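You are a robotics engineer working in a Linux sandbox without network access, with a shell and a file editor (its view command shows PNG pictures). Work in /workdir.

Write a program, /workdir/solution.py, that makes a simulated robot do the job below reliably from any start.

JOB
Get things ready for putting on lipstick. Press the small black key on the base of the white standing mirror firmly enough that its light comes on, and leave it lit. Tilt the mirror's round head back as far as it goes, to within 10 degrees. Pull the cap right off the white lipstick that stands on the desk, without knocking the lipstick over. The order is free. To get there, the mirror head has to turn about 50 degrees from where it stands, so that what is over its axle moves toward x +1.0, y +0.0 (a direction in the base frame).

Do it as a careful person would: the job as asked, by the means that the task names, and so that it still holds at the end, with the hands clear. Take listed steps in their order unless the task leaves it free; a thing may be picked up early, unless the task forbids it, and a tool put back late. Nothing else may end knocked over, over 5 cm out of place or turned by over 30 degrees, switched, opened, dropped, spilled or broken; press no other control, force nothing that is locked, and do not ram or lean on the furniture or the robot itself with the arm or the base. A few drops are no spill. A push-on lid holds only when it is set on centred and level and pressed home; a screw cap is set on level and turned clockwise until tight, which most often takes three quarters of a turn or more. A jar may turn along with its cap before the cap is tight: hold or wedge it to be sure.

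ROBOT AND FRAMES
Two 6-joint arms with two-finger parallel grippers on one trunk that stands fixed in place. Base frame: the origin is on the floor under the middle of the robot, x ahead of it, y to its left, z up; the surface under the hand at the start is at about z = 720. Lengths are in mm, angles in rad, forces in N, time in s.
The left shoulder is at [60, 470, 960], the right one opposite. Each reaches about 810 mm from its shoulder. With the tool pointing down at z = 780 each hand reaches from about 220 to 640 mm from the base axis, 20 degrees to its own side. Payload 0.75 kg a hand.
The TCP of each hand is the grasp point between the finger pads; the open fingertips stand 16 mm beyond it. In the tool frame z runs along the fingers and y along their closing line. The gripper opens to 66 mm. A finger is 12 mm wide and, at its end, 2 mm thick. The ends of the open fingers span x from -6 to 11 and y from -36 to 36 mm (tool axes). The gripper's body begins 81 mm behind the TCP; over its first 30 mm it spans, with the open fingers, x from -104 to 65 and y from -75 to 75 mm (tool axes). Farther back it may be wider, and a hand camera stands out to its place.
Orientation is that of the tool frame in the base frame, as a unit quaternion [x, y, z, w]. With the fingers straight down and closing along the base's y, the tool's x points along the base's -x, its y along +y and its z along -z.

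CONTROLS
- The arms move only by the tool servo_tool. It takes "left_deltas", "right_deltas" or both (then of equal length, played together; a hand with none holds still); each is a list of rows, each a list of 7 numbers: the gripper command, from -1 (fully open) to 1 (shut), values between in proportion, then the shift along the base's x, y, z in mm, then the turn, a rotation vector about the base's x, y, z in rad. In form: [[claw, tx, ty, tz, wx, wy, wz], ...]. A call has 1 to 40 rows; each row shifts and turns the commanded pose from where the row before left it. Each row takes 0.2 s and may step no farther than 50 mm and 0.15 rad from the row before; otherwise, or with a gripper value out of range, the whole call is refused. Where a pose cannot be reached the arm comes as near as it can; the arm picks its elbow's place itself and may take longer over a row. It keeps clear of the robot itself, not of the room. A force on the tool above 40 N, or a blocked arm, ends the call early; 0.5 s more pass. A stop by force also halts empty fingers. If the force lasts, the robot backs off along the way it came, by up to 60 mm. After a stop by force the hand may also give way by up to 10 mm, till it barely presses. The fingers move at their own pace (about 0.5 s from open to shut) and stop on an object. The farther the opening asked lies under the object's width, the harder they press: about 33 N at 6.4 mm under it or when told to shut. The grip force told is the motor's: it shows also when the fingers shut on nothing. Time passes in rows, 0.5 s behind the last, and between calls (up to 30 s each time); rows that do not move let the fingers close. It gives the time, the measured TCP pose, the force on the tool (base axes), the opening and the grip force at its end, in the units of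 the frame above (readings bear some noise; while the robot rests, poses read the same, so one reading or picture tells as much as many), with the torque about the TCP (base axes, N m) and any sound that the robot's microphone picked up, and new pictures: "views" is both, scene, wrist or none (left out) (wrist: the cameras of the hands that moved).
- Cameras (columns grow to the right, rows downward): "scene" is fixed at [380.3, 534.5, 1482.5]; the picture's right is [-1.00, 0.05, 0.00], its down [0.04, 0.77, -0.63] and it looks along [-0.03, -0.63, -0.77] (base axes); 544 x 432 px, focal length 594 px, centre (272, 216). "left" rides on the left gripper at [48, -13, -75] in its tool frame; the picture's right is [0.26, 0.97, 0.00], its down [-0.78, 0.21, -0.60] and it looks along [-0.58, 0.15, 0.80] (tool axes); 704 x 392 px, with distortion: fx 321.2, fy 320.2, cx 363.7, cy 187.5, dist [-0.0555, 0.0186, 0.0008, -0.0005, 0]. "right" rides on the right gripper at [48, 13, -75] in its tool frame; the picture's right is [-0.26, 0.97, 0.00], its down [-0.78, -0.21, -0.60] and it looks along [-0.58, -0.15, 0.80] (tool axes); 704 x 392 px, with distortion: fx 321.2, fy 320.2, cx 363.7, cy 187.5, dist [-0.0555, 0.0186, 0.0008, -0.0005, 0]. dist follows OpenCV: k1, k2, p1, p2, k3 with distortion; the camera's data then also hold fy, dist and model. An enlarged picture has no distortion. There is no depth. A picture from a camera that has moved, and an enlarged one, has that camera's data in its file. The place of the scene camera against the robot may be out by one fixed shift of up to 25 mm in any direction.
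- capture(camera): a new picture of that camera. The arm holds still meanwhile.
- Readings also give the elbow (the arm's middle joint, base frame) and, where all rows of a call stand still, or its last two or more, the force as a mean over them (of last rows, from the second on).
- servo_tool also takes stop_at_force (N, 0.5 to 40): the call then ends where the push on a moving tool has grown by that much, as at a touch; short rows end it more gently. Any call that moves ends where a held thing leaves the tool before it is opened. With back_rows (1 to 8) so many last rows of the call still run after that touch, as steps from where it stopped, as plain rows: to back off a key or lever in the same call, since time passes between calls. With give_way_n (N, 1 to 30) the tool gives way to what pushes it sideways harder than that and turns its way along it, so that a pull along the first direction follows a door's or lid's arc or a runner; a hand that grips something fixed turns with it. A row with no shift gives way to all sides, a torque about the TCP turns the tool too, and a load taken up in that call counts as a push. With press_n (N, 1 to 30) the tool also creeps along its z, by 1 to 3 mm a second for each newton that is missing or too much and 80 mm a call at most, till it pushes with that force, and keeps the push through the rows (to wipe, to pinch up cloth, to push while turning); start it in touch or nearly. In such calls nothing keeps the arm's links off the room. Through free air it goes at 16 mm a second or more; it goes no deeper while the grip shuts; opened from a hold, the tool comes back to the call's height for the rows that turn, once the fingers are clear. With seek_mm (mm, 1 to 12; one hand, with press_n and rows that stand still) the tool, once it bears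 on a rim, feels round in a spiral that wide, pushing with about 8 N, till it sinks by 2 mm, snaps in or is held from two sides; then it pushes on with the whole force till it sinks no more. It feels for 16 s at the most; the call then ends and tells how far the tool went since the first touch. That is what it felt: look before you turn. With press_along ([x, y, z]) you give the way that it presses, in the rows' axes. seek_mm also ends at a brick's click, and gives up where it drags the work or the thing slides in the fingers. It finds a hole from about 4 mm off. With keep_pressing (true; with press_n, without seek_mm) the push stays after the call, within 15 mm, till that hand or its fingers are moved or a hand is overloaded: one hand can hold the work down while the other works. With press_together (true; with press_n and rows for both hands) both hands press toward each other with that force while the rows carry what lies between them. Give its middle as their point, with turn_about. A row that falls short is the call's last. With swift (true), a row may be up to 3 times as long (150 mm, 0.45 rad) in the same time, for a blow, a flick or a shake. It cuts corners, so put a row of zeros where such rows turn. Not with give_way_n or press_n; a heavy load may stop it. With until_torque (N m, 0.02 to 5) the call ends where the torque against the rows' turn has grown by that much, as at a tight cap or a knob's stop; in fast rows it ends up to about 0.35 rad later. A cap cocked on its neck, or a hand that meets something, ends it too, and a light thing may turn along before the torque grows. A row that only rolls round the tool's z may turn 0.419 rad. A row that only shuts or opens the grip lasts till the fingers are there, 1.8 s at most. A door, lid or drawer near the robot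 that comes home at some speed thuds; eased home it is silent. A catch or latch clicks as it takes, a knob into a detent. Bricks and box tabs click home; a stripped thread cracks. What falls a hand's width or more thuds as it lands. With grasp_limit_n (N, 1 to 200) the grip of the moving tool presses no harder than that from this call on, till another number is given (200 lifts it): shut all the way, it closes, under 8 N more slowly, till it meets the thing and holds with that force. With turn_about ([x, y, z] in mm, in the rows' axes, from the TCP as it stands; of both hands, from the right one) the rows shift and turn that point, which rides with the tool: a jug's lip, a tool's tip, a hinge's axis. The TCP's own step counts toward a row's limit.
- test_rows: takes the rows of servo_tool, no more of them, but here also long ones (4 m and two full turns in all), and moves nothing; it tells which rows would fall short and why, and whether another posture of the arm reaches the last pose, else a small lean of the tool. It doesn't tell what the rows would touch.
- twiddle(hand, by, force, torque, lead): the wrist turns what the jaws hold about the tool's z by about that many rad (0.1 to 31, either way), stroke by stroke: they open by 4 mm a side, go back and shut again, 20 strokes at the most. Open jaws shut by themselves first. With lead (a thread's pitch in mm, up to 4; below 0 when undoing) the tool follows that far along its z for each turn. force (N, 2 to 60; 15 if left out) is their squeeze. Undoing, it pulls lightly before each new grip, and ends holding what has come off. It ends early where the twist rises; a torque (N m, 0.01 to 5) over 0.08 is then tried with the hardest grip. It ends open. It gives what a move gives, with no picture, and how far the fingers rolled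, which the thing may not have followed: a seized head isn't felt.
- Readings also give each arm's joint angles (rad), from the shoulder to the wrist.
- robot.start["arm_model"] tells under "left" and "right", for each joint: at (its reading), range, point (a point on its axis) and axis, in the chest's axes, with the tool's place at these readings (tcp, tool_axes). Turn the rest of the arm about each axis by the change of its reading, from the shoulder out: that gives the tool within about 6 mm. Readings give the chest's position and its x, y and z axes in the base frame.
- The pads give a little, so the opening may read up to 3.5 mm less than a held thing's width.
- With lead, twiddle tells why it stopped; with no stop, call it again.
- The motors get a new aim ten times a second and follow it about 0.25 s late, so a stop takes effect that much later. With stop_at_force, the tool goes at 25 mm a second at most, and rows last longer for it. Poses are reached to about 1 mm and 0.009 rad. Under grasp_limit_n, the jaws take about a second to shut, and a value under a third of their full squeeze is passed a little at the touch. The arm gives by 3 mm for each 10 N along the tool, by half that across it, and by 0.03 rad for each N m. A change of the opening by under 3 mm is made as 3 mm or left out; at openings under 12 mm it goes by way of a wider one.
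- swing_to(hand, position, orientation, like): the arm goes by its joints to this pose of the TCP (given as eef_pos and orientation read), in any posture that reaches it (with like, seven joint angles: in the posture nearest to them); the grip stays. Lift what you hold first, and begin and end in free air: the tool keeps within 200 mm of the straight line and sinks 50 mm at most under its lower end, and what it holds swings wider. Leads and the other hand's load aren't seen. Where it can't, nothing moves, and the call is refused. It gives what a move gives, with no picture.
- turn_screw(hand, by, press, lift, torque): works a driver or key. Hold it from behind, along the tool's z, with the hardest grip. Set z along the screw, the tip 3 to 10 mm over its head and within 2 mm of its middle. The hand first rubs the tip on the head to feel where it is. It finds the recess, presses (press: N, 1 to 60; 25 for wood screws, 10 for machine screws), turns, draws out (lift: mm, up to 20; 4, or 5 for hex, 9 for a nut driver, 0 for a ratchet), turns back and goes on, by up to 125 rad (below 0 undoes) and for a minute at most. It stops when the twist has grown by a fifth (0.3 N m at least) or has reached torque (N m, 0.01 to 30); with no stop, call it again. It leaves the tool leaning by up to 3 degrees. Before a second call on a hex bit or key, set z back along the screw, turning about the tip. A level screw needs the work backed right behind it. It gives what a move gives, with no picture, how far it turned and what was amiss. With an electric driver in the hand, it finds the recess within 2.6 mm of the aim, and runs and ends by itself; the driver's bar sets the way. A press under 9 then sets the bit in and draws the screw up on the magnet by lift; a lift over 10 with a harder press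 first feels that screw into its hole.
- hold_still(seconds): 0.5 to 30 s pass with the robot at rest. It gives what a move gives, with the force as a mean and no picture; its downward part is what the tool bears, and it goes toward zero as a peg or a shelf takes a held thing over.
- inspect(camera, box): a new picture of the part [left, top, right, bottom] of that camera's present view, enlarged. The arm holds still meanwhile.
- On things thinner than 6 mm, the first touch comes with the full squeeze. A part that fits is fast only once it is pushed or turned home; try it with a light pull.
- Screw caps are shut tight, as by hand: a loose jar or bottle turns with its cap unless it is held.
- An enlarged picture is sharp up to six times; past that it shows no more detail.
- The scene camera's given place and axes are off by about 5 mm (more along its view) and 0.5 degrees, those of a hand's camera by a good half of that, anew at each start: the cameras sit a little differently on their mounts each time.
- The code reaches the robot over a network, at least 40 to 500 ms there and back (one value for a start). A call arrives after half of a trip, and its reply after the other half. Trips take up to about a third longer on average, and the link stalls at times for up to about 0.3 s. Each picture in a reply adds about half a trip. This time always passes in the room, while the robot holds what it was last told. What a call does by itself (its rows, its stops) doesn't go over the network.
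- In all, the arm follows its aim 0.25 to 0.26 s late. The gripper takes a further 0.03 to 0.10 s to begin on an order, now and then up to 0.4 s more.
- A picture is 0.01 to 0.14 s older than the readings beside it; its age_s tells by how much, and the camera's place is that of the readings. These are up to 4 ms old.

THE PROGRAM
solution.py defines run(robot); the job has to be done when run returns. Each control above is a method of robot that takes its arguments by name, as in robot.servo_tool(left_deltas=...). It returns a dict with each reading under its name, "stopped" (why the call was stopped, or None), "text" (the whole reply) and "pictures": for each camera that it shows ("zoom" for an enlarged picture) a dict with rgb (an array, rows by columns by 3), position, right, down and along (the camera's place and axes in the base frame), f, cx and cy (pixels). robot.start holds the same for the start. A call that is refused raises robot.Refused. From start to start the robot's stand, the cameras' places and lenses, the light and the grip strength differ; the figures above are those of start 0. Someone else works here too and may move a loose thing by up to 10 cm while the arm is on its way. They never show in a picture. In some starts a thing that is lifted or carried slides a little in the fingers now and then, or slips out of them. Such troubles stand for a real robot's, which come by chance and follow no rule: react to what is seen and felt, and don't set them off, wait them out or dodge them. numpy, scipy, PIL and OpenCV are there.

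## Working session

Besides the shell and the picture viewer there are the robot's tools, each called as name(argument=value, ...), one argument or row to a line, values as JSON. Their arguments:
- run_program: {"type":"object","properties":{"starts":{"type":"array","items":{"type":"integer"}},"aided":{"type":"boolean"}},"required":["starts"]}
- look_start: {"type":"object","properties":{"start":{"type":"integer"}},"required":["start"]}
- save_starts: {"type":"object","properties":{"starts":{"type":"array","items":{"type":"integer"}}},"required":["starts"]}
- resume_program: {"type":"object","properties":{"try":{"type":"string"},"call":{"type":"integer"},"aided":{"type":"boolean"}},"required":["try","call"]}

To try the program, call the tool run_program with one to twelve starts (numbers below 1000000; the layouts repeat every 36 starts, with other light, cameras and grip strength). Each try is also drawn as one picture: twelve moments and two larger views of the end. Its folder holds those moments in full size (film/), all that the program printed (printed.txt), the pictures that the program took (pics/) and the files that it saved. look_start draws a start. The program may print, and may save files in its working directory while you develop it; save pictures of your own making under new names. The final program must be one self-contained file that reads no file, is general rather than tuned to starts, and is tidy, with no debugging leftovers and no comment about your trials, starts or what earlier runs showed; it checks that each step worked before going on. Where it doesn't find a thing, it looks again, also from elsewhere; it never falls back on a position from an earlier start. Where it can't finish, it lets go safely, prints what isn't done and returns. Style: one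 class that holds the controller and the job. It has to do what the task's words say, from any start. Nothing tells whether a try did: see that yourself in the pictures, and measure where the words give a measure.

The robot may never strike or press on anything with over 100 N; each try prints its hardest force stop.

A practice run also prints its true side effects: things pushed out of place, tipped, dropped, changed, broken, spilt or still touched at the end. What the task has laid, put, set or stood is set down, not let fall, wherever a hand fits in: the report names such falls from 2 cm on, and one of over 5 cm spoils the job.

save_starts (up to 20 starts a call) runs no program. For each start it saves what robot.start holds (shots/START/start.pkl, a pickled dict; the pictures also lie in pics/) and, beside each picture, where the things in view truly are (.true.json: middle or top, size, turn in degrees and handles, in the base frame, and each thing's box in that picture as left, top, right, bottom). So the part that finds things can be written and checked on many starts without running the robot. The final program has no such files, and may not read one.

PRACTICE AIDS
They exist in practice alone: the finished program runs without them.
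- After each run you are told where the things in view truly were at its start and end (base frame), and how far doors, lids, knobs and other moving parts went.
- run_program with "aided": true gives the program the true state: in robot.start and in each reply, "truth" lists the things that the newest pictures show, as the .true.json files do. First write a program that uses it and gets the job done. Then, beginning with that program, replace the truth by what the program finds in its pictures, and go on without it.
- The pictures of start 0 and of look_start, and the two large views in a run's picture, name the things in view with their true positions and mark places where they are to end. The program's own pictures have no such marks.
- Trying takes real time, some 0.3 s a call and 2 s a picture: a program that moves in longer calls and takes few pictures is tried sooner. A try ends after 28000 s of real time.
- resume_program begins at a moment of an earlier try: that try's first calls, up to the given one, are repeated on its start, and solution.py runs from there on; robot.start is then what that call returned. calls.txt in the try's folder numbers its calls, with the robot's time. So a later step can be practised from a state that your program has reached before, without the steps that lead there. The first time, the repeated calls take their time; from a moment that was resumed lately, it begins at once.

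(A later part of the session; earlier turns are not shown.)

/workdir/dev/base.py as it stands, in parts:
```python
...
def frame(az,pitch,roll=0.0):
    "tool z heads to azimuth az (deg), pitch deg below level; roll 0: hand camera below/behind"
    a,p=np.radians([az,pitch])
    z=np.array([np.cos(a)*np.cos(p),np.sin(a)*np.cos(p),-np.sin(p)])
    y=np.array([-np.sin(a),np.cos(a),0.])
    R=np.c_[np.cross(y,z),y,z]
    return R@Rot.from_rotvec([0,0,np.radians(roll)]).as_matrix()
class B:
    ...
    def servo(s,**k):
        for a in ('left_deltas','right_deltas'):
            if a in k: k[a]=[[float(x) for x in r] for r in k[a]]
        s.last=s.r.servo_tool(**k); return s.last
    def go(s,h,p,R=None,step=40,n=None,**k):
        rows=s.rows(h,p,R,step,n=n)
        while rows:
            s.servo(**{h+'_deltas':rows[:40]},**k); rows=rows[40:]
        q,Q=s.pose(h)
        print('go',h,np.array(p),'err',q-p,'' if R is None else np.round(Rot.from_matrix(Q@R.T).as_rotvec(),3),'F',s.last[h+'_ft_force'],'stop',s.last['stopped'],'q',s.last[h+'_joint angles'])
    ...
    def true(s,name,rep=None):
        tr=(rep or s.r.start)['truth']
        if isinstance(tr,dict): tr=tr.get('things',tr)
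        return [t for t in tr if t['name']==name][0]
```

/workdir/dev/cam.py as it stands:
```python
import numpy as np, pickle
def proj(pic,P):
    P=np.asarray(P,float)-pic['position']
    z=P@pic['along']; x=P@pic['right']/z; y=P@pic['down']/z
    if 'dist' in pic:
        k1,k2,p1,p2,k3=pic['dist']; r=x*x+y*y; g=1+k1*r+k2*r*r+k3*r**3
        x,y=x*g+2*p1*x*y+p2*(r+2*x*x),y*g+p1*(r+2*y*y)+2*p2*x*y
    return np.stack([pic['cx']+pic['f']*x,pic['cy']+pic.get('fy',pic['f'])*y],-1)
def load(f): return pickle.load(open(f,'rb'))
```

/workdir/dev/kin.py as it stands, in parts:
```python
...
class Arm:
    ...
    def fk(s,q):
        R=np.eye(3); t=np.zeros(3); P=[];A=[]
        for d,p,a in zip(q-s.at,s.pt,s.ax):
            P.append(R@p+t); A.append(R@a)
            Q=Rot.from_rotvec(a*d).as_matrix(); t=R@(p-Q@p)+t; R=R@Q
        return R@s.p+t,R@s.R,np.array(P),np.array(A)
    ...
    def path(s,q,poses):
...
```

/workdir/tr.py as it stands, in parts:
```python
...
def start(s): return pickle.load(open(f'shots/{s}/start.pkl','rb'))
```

View /workdir/v/a.png

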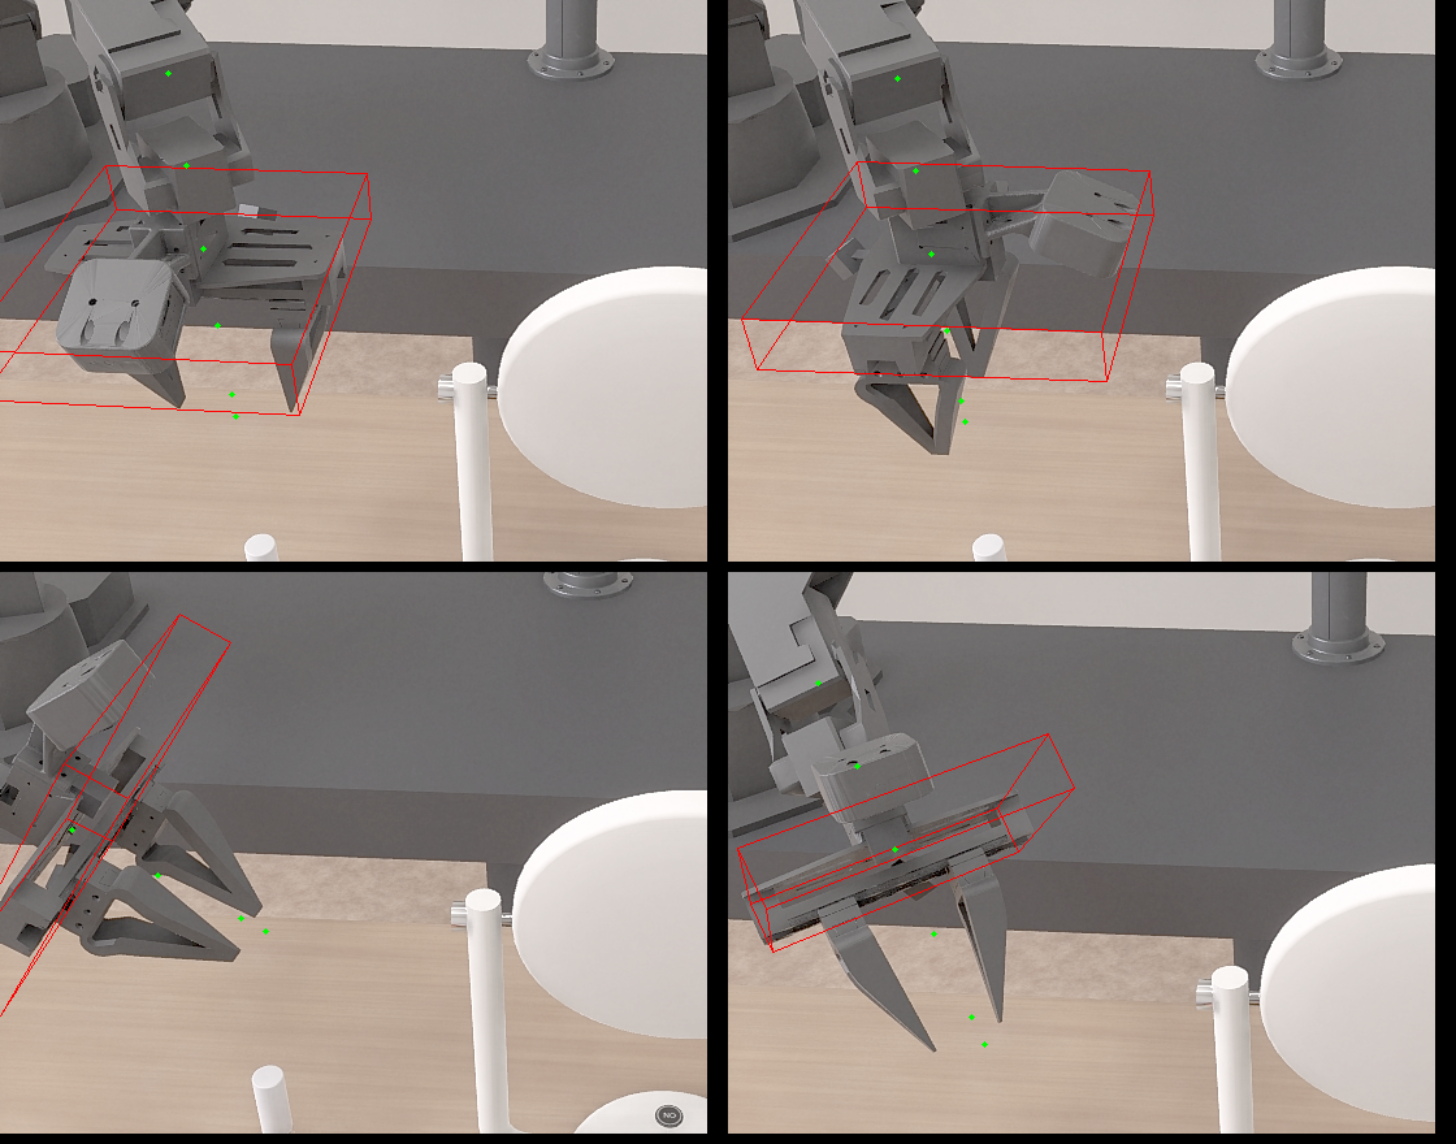

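```bash
cd /workdir; cat > dev/stiff.py <<'E'
import sys; sys.path.insert(0,'dev'); sys.path.insert(0,'.')
from cam import *; from base import *; from tr import *; from kin import *
for s in (1,6):
    d=start(s); A={h:Arm(d['arm_model'][h]) for h in ('left','right')}; X={h:[] for h in A}
    for h,p,R,L in load(f'runs/005_start{s}/log.pkl'):
        q=np.array(L[h+'_joint angles'])[J]; pm=np.array(L[h+'_eef_pos']); Rm=Rot.from_quat(L[h+'_orientation']).as_matrix()
        qm,_=A[h].ik(pm,Rm,q); qc,e=A[h].ik(p,R,q); a,_,P,Ax=A[h].fk(qm)
        Jv=np.cross(Ax,a-P)/1000
        X[h].append((Jv,qc-qm,np.array(L[h+'_ft_force']),pm-p,Rot.from_matrix(Rm@R.T).as_rotvec(),Ax,np.array(L[h+'_wrist_torque'])))
    for h in A:
        for nm,G in (('pinv',lambda Jv,Ax:np.linalg.pinv(Jv)),('3j',lambda Jv,Ax:np.c_[np.linalg.inv(Jv[:3]),np.zeros((3,3))]),('full',lambda Jv,Ax:np.linalg.inv(np.c_[Jv,Ax])[:3])):
            M=np.vstack([np.c_[-G(x[0],x[5])*x[1],G(x[0],x[5])[:,:3]] for x in X[h]]); y=np.concatenate([x[2] for x in X[h]])
            k=np.linalg.lstsq(M,y,rcond=None)[0]; print(s,h,nm,k,'rms',np.std(M@k-y).round(2),'of',np.std(y).round(1))
        print(np.array([x[4] for x in X[h]]).T*1000//1)
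E
python3 dev/stiff.py
```

```text
1 left pinv [    174.46     116.31     516.39     397.57     211.16 -264478.23      -0.13       0.66      -4.23] rms 4.16 of 8.4
1 left 3j [ 59.31  74.84 244.59  -0.    -0.     0.    -0.3    0.61  -2.25] rms 5.09 of 8.4
1 left full [ 32.29 130.26 182.81 -32.77 -19.38  20.69  -0.07   0.7   -1.48] rms 4.07 of 8.4
[[  5.  12.   7.  -2.   7.  10.   2.  -7.   5.   7.  11.  20.  26. -10.  -5. -11.  28.   3.]
 [  1.  16.  16.  -9.  -6.   4.  -7. -12.   8.  -3.  -6.  -1.  11. -14.   1.  -6.  26.   3.]
 [  1.  10.   0.  -5. -12.  -1.  -8.  -7.  -7. -11.  -9.  -5.  -4.  -4.  -4.   2.  -3.  -6.]]
1 right pinv [    15.28    115.68    391.12    -78.54     62.39 175738.58     -0.43      1.29      0.42] rms 5.62 of 9.0
1 right 3j [-19.9   82.92 197.03   0.    -0.     0.    -0.37   0.88   0.46] rms 5.35 of 9.0
1 right full [-21.46 141.94 105.49  -2.71   5.63   4.54  -0.05   1.2    0.31] rms 4.17 of 9.0
[[ -4.   5. -10.  17.   2.   6. -10.  16.   8.  -4.   6. -12.  12.   5.  10.]
 [ 11.  -4.  24.  12.  11.  11.  37.  13.   3.  31.  26.  38.   6.   8.  -3.]
 [ -4.   0.  -7.   3.   6.  10.   6.  10.   5.   7.   7.   7.  11.   5.   2.]]
6 left pinv [    108.2      108.18     455.97     366.61     122.56 -188172.44      -0.14       1.24      -5.7 ] rms 5.4 of 9.7
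6 left 3j [-79.04  55.68 215.03  -0.     0.     0.    -0.25   0.91  -2.85] rms 5.73 of 9.7
6 left full [ 13.46 104.39 150.19  30.09 -98.39 -24.25  -0.19   1.19  -1.56] rms 4.98 of 9.7
[[  7.  19.  11.  -3.   2.  13.   1. -13.  12.  -1.  10.  28.  33.  -9.  -4. -10.  14.  -2.]
 [  1.  16.  16.  -3. -13.  10.  -1. -10.  15.  -3. -13.   5.   9. -10.   7.   4.  18.   1.]
 [ -4.   0.  -1.  -9. -11.  -3.  -6.  -9.  -3. -13. -16.  -4.  -7.  -5.  -6.  -7.  -3.  -4.]]
6 right pinv [   182.62    119.86    391.48    151.92    214.51 -76263.97      0.27      2.21     -2.5 ] rms 3.89 of 7.0
6 right 3j [ 42.34  78.72 156.28   0.     0.    -0.     0.26   0.69  -0.03] rms 4.41 of 7.0
6 right full [ 31.2  129.97 117.1   -3.34   2.41   2.98   0.36   1.01   0.  ] rms 3.09 of 7.0
[[ -2.   7.  -8.  13.  15.   1.   0.  15.   9.  -3.  11.   3.   4. -18.   5.]
 [ 11.  -2.  25.   9.  10.  19.  39.   8.   0.  29.  29.  39.  13.  25.   0.]
 [ -1.  -2.  -3.   7.   5.  -2.   3.   9.  11.   8.   9.  10.  12.   8.   2.]]
```

```bash
cd /workdir; cat > dev/e5.py <<'E'
def run(robot):
    b=B(robot); h='left'; A=Arm(robot.start['arm_model'][h]); log=[]
    m=np.array(b.true('lighted mirror')['centre']); m[2]=720
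    b.go(h,m+[-150,40,280],frame(-10,65)); b.go(h,m+[-110,10,120],frame(0,46))
    q0=np.array(b.last[h+'_joint angles'])[J]; p0,R0,_,_=A.fk(q0)
    for j in range(6):
        st=[.006,.008,.008,.015,.012,.015][j]
        for k in list(range(1,7))+list(range(5,-7,-1))+list(range(-5,1)):
            p,R,_,_=A.fk(q0+np.eye(6)[j]*k*st); w=Rot.from_matrix(R@R0.T).as_rotvec()
            b.servo(left_deltas=[[-1,*(p-p0),*w]]); p0,R0=p,R
            log.append((j,k*st,np.array(b.last[h+'_joint angles'])[J]-q0,b.last[h+'_ft_force'],b.last[h+'_wrist_torque']))
    pickle.dump((q0,log),open('log.pkl','wb'))
E
cat dev/base.py dev/kin.py dev/e5.py > solution.py
```

```text
(no output)
```

run_program(
  starts=[3],
  aided=true,
)

```text
start 3: the program ran to its end; ended at 148 s after 146 calls; force stops 0; side effects: none; picture: runs/007_start3/film.png
truly, at the start (base frame, mm): mirror light key middle [388.0, 130.0, 738.0], slid to -0.0 (shut 0.0, open 2.0); mirror head middle [431.0, 130.0, 930.0], turned to 10.0 degrees (shut -10.0, open 60.0); white-cased pink lipstick middle [420.0, -110.0, 735.0], turned 0.0 degrees; white-cased pink lipstick cap middle [420.0, -110.0, 771.0], turned 0.0 degrees; lipstick stand middle [525.0, -30.0, 739.0], turned 0.0 degrees; foundation pump middle [625.0, -22.0, 826.0], slid to -0.0 (shut 0.0, open 5.0); lighted mirror middle [430.0, 130.0, 831.0], turned -90.0 degrees; white basket middle [550.0, -210.0, 748.0], turned 3.0 degrees; foundation bottle middle [625.0, -20.0, 767.0], turned 0.0 degrees; lid middle [500.0, 380.0, 847.0], turned 80.0 degrees
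truly, at the end (base frame, mm): mirror light key middle [388.0, 130.0, 738.0], slid to -0.0 (shut 0.0, open 2.0); mirror head middle [431.0, 130.0, 930.0], turned to 10.0 degrees (shut -10.0, open 60.0); white-cased pink lipstick middle [420.0, -110.0, 735.0], turned 0.0 degrees; lighted mirror middle [430.0, 130.0, 831.0], turned -90.0 degrees; white-cased pink lipstick cap middle [420.0, -110.0, 771.0], turned 0.0 degrees; lipstick stand middle [525.0, -30.0, 739.0], turned 0.0 degrees; lid middle [500.0, 380.0, 847.0], turned 80.0 degrees; micellar water bottle middle [500.0, 380.0, 786.0], turned 80.0 degrees; powder brush middle [560.0, 270.0, 736.0], turned 4.0 degrees; foundation pump middle [625.0, -22.0, 826.0], slid to -0.0 (shut 0.0, open 5.0); foundation bottle middle [625.0, -20.0, 767.0], turned 0.0 degrees; foundation brush middle [600.0, 361.0, 804.0], turned -9.0 degrees; white basket middle [550.0, -210.0, 748.0], turned 3.0 degrees; blending brush middle [582.0, 409.0, 804.0], turned -130.0 degrees; tumbler middle [605.0, 390.0, 766.0], turned 0.0 degrees; eyeshadow brush middle [633.0, 400.0, 804.0], turned 110.0 degrees
truly, parts that move: mirror light key slides from 0 (shut) to 2 (open) mm: -0 at the start, -0 to -0 on the way, -0 at the end; mirror head turns from -10 (shut) to 60 (open) degrees: 10 at the start, 10 to 10 on the way, 10 at the end; foundation pump slides from 0 (shut) to 5 (open) mm: -0 at the start, -0 to -0 on the way, -0 at the end
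go left [ 280.  170. 1000.] err [-0.9  0.5 -2.8] [0.02 0.01 0.  ] F [7.2, -12.7, 2.3] stop None q [1.122, -0.091, 0.0, 1.948, -0.394, 1.077, 1.1]
go left [320. 140. 840.] err [-1.4  2.4  6.4] [-0.02 -0.02 -0.02] F [0.9, 2.9, 5.7] stop None q [1.223, 0.344, 0.0, 2.129, -1.237, 0.771, 2.199]
```

```bash
cd /workdir; cat > dev/plot.py <<'E'
import numpy as np, cv2
def panel(series,title,w=560,h=260):
    im=np.full((h,w,3),255,np.uint8); lo=min(np.min(s) for s in series); hi=max(np.max(s) for s in series)+1e-9
    cols=[(0,0,0),(0,0,255),(0,160,0),(255,0,0),(0,160,255),(200,0,200),(160,160,0)]
    y0=int(h-10-(0-lo)/(hi-lo)*(h-30)); cv2.line(im,(0,y0),(w,y0),(200,200,200))
    for s,c in zip(series,cols):
        p=np.c_[np.linspace(5,w-5,len(s)),h-10-(np.array(s)-lo)/(hi-lo)*(h-30)]; cv2.polylines(im,[p.astype(np.int32)],False,c,1,cv2.LINE_AA)
    cv2.putText(im,f'{title} [{lo:.1f},{hi:.1f}]',(5,14),0,.45,(0,0,0)); return im
E
python3 -c "
import sys; sys.path.insert(0,'dev')
from cam import *; from base import *; from kin import *; from tr import *
q0,log=load('runs/007_start3/log.pkl'); A=Arm(start(3)['arm_model']['left']); a,_,P,Ax=A.fk(q0); Jv=np.cross(Ax,a-P)/1000
print(q0);print(Jv.T)
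for j in range(6):
    L=[l for l in log if l[0]==j]
    print('j',j,'cmd ',' '.join('%4d'%round(1000*l[1]) for l in L))
    print('    meas',' '.join('%4d'%round(1000*l[2][j]) for l in L))
    for k in range(6):
        if k!=j and np.ptp([l[2][k] for l in L])>.004: print('      q%d'%k,' '.join('%4d'%round(1000*l[2][k]) for l in L))
    for k in range(3): print('      F'+'xyz'[k],' '.join('%4d'%round(l[3][k]) for l in L))
"
```

```text
[ 1.22  0.34  2.13 -1.24  0.77  2.2 ]
[[-0.33 -0.04 -0.13 -0.08  0.09  0.  ]
 [-0.26  0.11  0.35  0.08  0.16  0.  ]
 [-0.   -0.4  -0.24 -0.08  0.08  0.  ]]
j 0 cmd     6   12   18   24   30   36   30   24   18   12    6    0   -6  -12  -18  -24  -30  -36  -30  -24  -18  -12   -6    0
    meas    7    9   18   23   28   37   35   27   20   14   11    6   -1   -7  -12  -20  -26  -33  -31  -24  -17  -15   -8    0
      q3    0    3    3    3    3    3    0    7   -7    1    1    1    0   -2   -4    1   -4   -4   -4   -6   -4    0    0   -2
      q4    6    4    6    6    6    7    7    7    2    2    4    4    4    4    4    2    2    2    2    4    4    4    4    4
      q5    2   -5   -5   -5   -3   -3   -3  -10   -2   -5   -5   -5   -5   -3    0   -3   -2   -2   -2    2    2   -3   -2   -2
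      Fx    0   -1   -1   -1   -1   -1   -1   -3    0    0   -1   -2   -2   -1    1   -1   -2   -1    0    1    0    0    0    0
      Fy    6    3    7    7    7    6    2    7   -4    2    4    1    3    2   -1   -2    4   -2    2   -3    5   -1    6    3
      Fz    4    3    2    4    3    3    4    2    3    1    3    3    4    4    3    1    3    3    2    3    2    1    5    3
j 1 cmd     8   16   24   32   40   48   40   32   24   16    8    0   -8  -16  -24  -32  -40  -48  -40  -32  -24  -16   -8    0
    meas    7   14   23   30   38   47   47   47   47   47   42   33   26   17   10    3   -7  -16  -16  -16  -16  -16  -11    2
      q3    5    0    1   -2    3   -4   -4   -2    0    0    0    1    1    1    5    5    3    3   -4    1    0   -4    0    7
      q4    4    4    6    0    0    0    0    0    0    2    4    2    4    4    4    4    4    4    4    4    4    4    4    4
      q5   -5    0   -2   -2   -9    0   -2   -2   -5   -3   -2   -3   -3   -3   -7   -9   -7   -7    4    2   -3    2    0   -9
      Fx   -1    0   -2    0   -3    1    1    2    0    3    2    3    3    3    2    1    2    1    2    0   -1    0   -1   -3
      Fy    3    2    3   -2    5   -2    1   -2   -2   -4   -6   -5   -4   -4   -4    0   -2   -5   -6    3    0    3    3    8
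      Fz    4    5    4    5    4    5    2   -1   -6   -8   -9  -10   -9   -9   -8   -9   -8   -7   -5   -2    2    5    5    4
j 2 cmd     8   16   24   32   40   48   40   32   24   16    8    0   -8  -16  -24  -32  -40  -48  -40  -32  -24  -16   -8    0
    meas    0    7   16   25   33   37   40   39   26   20   14    7    0  -12  -17  -21  -29  -38  -42  -42  -29  -24  -19  -10
      q3    5    3    1    0   -2    1    0    0    7    8    8    1    1   10   10   -4   -4   -2    5    3   -6   -4    1    1
      q4    4    6    6    4    2    2    2    4    4    4    4    4    6    6    6    6    6    6    6    6    4    2    2    2
      q5   -5   -7   -2   -3   -2   -3   -2    0   -9  -12  -10   -3   -3  -12  -10   -2   -2   -2   -7   -3    7    2   -3   -5
      Fx    1    1    1    0    0    2    0   -4   -4   -4   -6   -2   -4   -4   -4   -4   -5   -4   -4    1    0    1    2    1
      Fy    0   -2   -4   -5   -5   -4    2    8   13    8    9   11    9   13   10   10   11   12    7   -1   -5   -5   -5   -4
      Fz    4    4    4    3    2    4    3    3    3    3    3    4    3    3    2    3    4    2    3    4    3    3    3    4
j 3 cmd    15   30   45   60   75   90   75   60   45   30   15    0  -15  -30  -45  -60  -75  -90  -75  -60  -45  -30  -15    0
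    meas   10   21   33   59   66   94   78   62   54   31   19    5   -7  -32  -48  -55  -67  -89  -77  -63  -49  -34  -18    3
      q2   -8   -3   -3   -3   -3   -3   -3   -3   -3   -3   -3   -3   -3   -1   -1   -3   -1   -1   -1   -1   -1   -1   -1   -1
      q4    2    2    2    2    2    2    2    2    7    6    2    2    2    2    2    2    6    4    4    4    4    4    4    4
      q5   -5    2    2    0    0   -5   -3   -2   -3   -3   -3   -7   -3    0   -2   -2   -5   -3   -5   -5   -5   -5   -5   -9
      Fx    2    2    0    0    1   -1    0   -1   -1    1    0   -2    1    2    0   -1   -2    0    0    0    0   -1   -1   -1
      Fy   -2   -3   -2    0    0    6    1    0    5   -2   -4    1    0   -7    2   -2    3   -2    4    4    3    2    4    3
      Fz    2    2    2    2    2    2    2    3    3    4    2    3    4    2    4    2    4    3    4    3    3    4    4    2
j 4 cmd    12   24   36   48   60   72   60   48   36   24   12    0  -12  -24  -36  -48  -60  -72  -60  -48  -36  -24  -12    0
    meas    6   21   35   53   56   65   67   58   44   35   25    9   -5  -14  -27  -36  -47  -62  -62  -45  -38  -27  -10    0
      q0    0    0    0    0    0    0    2    2    2    2    2    2    2    2    2    2    2    2    0   -1   -3   -3   -3   -3
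      q3    3    1    1    1    3    0    0    0    3    5    3    0    3    0    3    0   -4   -4   -9   15   15   12   19   17
      q5   -9   -5   -5   -5  -12   -3   -2   -2   -2   -7   -7   -3   -5   -2   -3    0    0    0    5  -21  -23  -23  -35  -35
      Fx   -1    0    0    0   -1    2    0    0    0   -2   -1    0   -2    0   -1    0   -1    0    2   -2    0    0   -1   -2
      Fy    1    1    4    5    3   -1    2    0   -1    3    2   -2    1   -2   -1   -1    0   -1   -6    4    1    1    4    4
      Fz    2    3    2    2    1    1    5    3    2    3    4    3    2    3    1    3    3    3    3   -3   -3   -2   -2   -4
j 5 cmd    15   30   45   60   75   90   75   60   45   30   15    0  -15  -30  -45  -60  -75  -90  -75  -60  -45  -30  -15    0
    meas  -16  -10    5   26   37   54   44   32   30    7  -10  -16  -38  -56  -64  -87  -98 -108 -108  -91  -71  -56  -44  -26
      q3   17   21   24   19   17   17   21   22   10   12   12   12   14   12   14   14   14   14   14   12   12   12   12   12
      Fx   -2   -2   -1   -1   -2   -2   -3   -3    0    0   -1    0   -2   -1   -2   -2   -2   -2   -2    0    0   -1    1    0
      Fy    7    6    9    4    6    6    6    6    0    1    0    1    2    2    1    2    1    1    2    2    0    0    2    1
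      Fz   -1   -3   -2   -2   -2   -2   -2   -3   -1   -1   -1   -1   -1   -2   -2   -1   -2   -1    0   -1   -1    0   -3   -1
```

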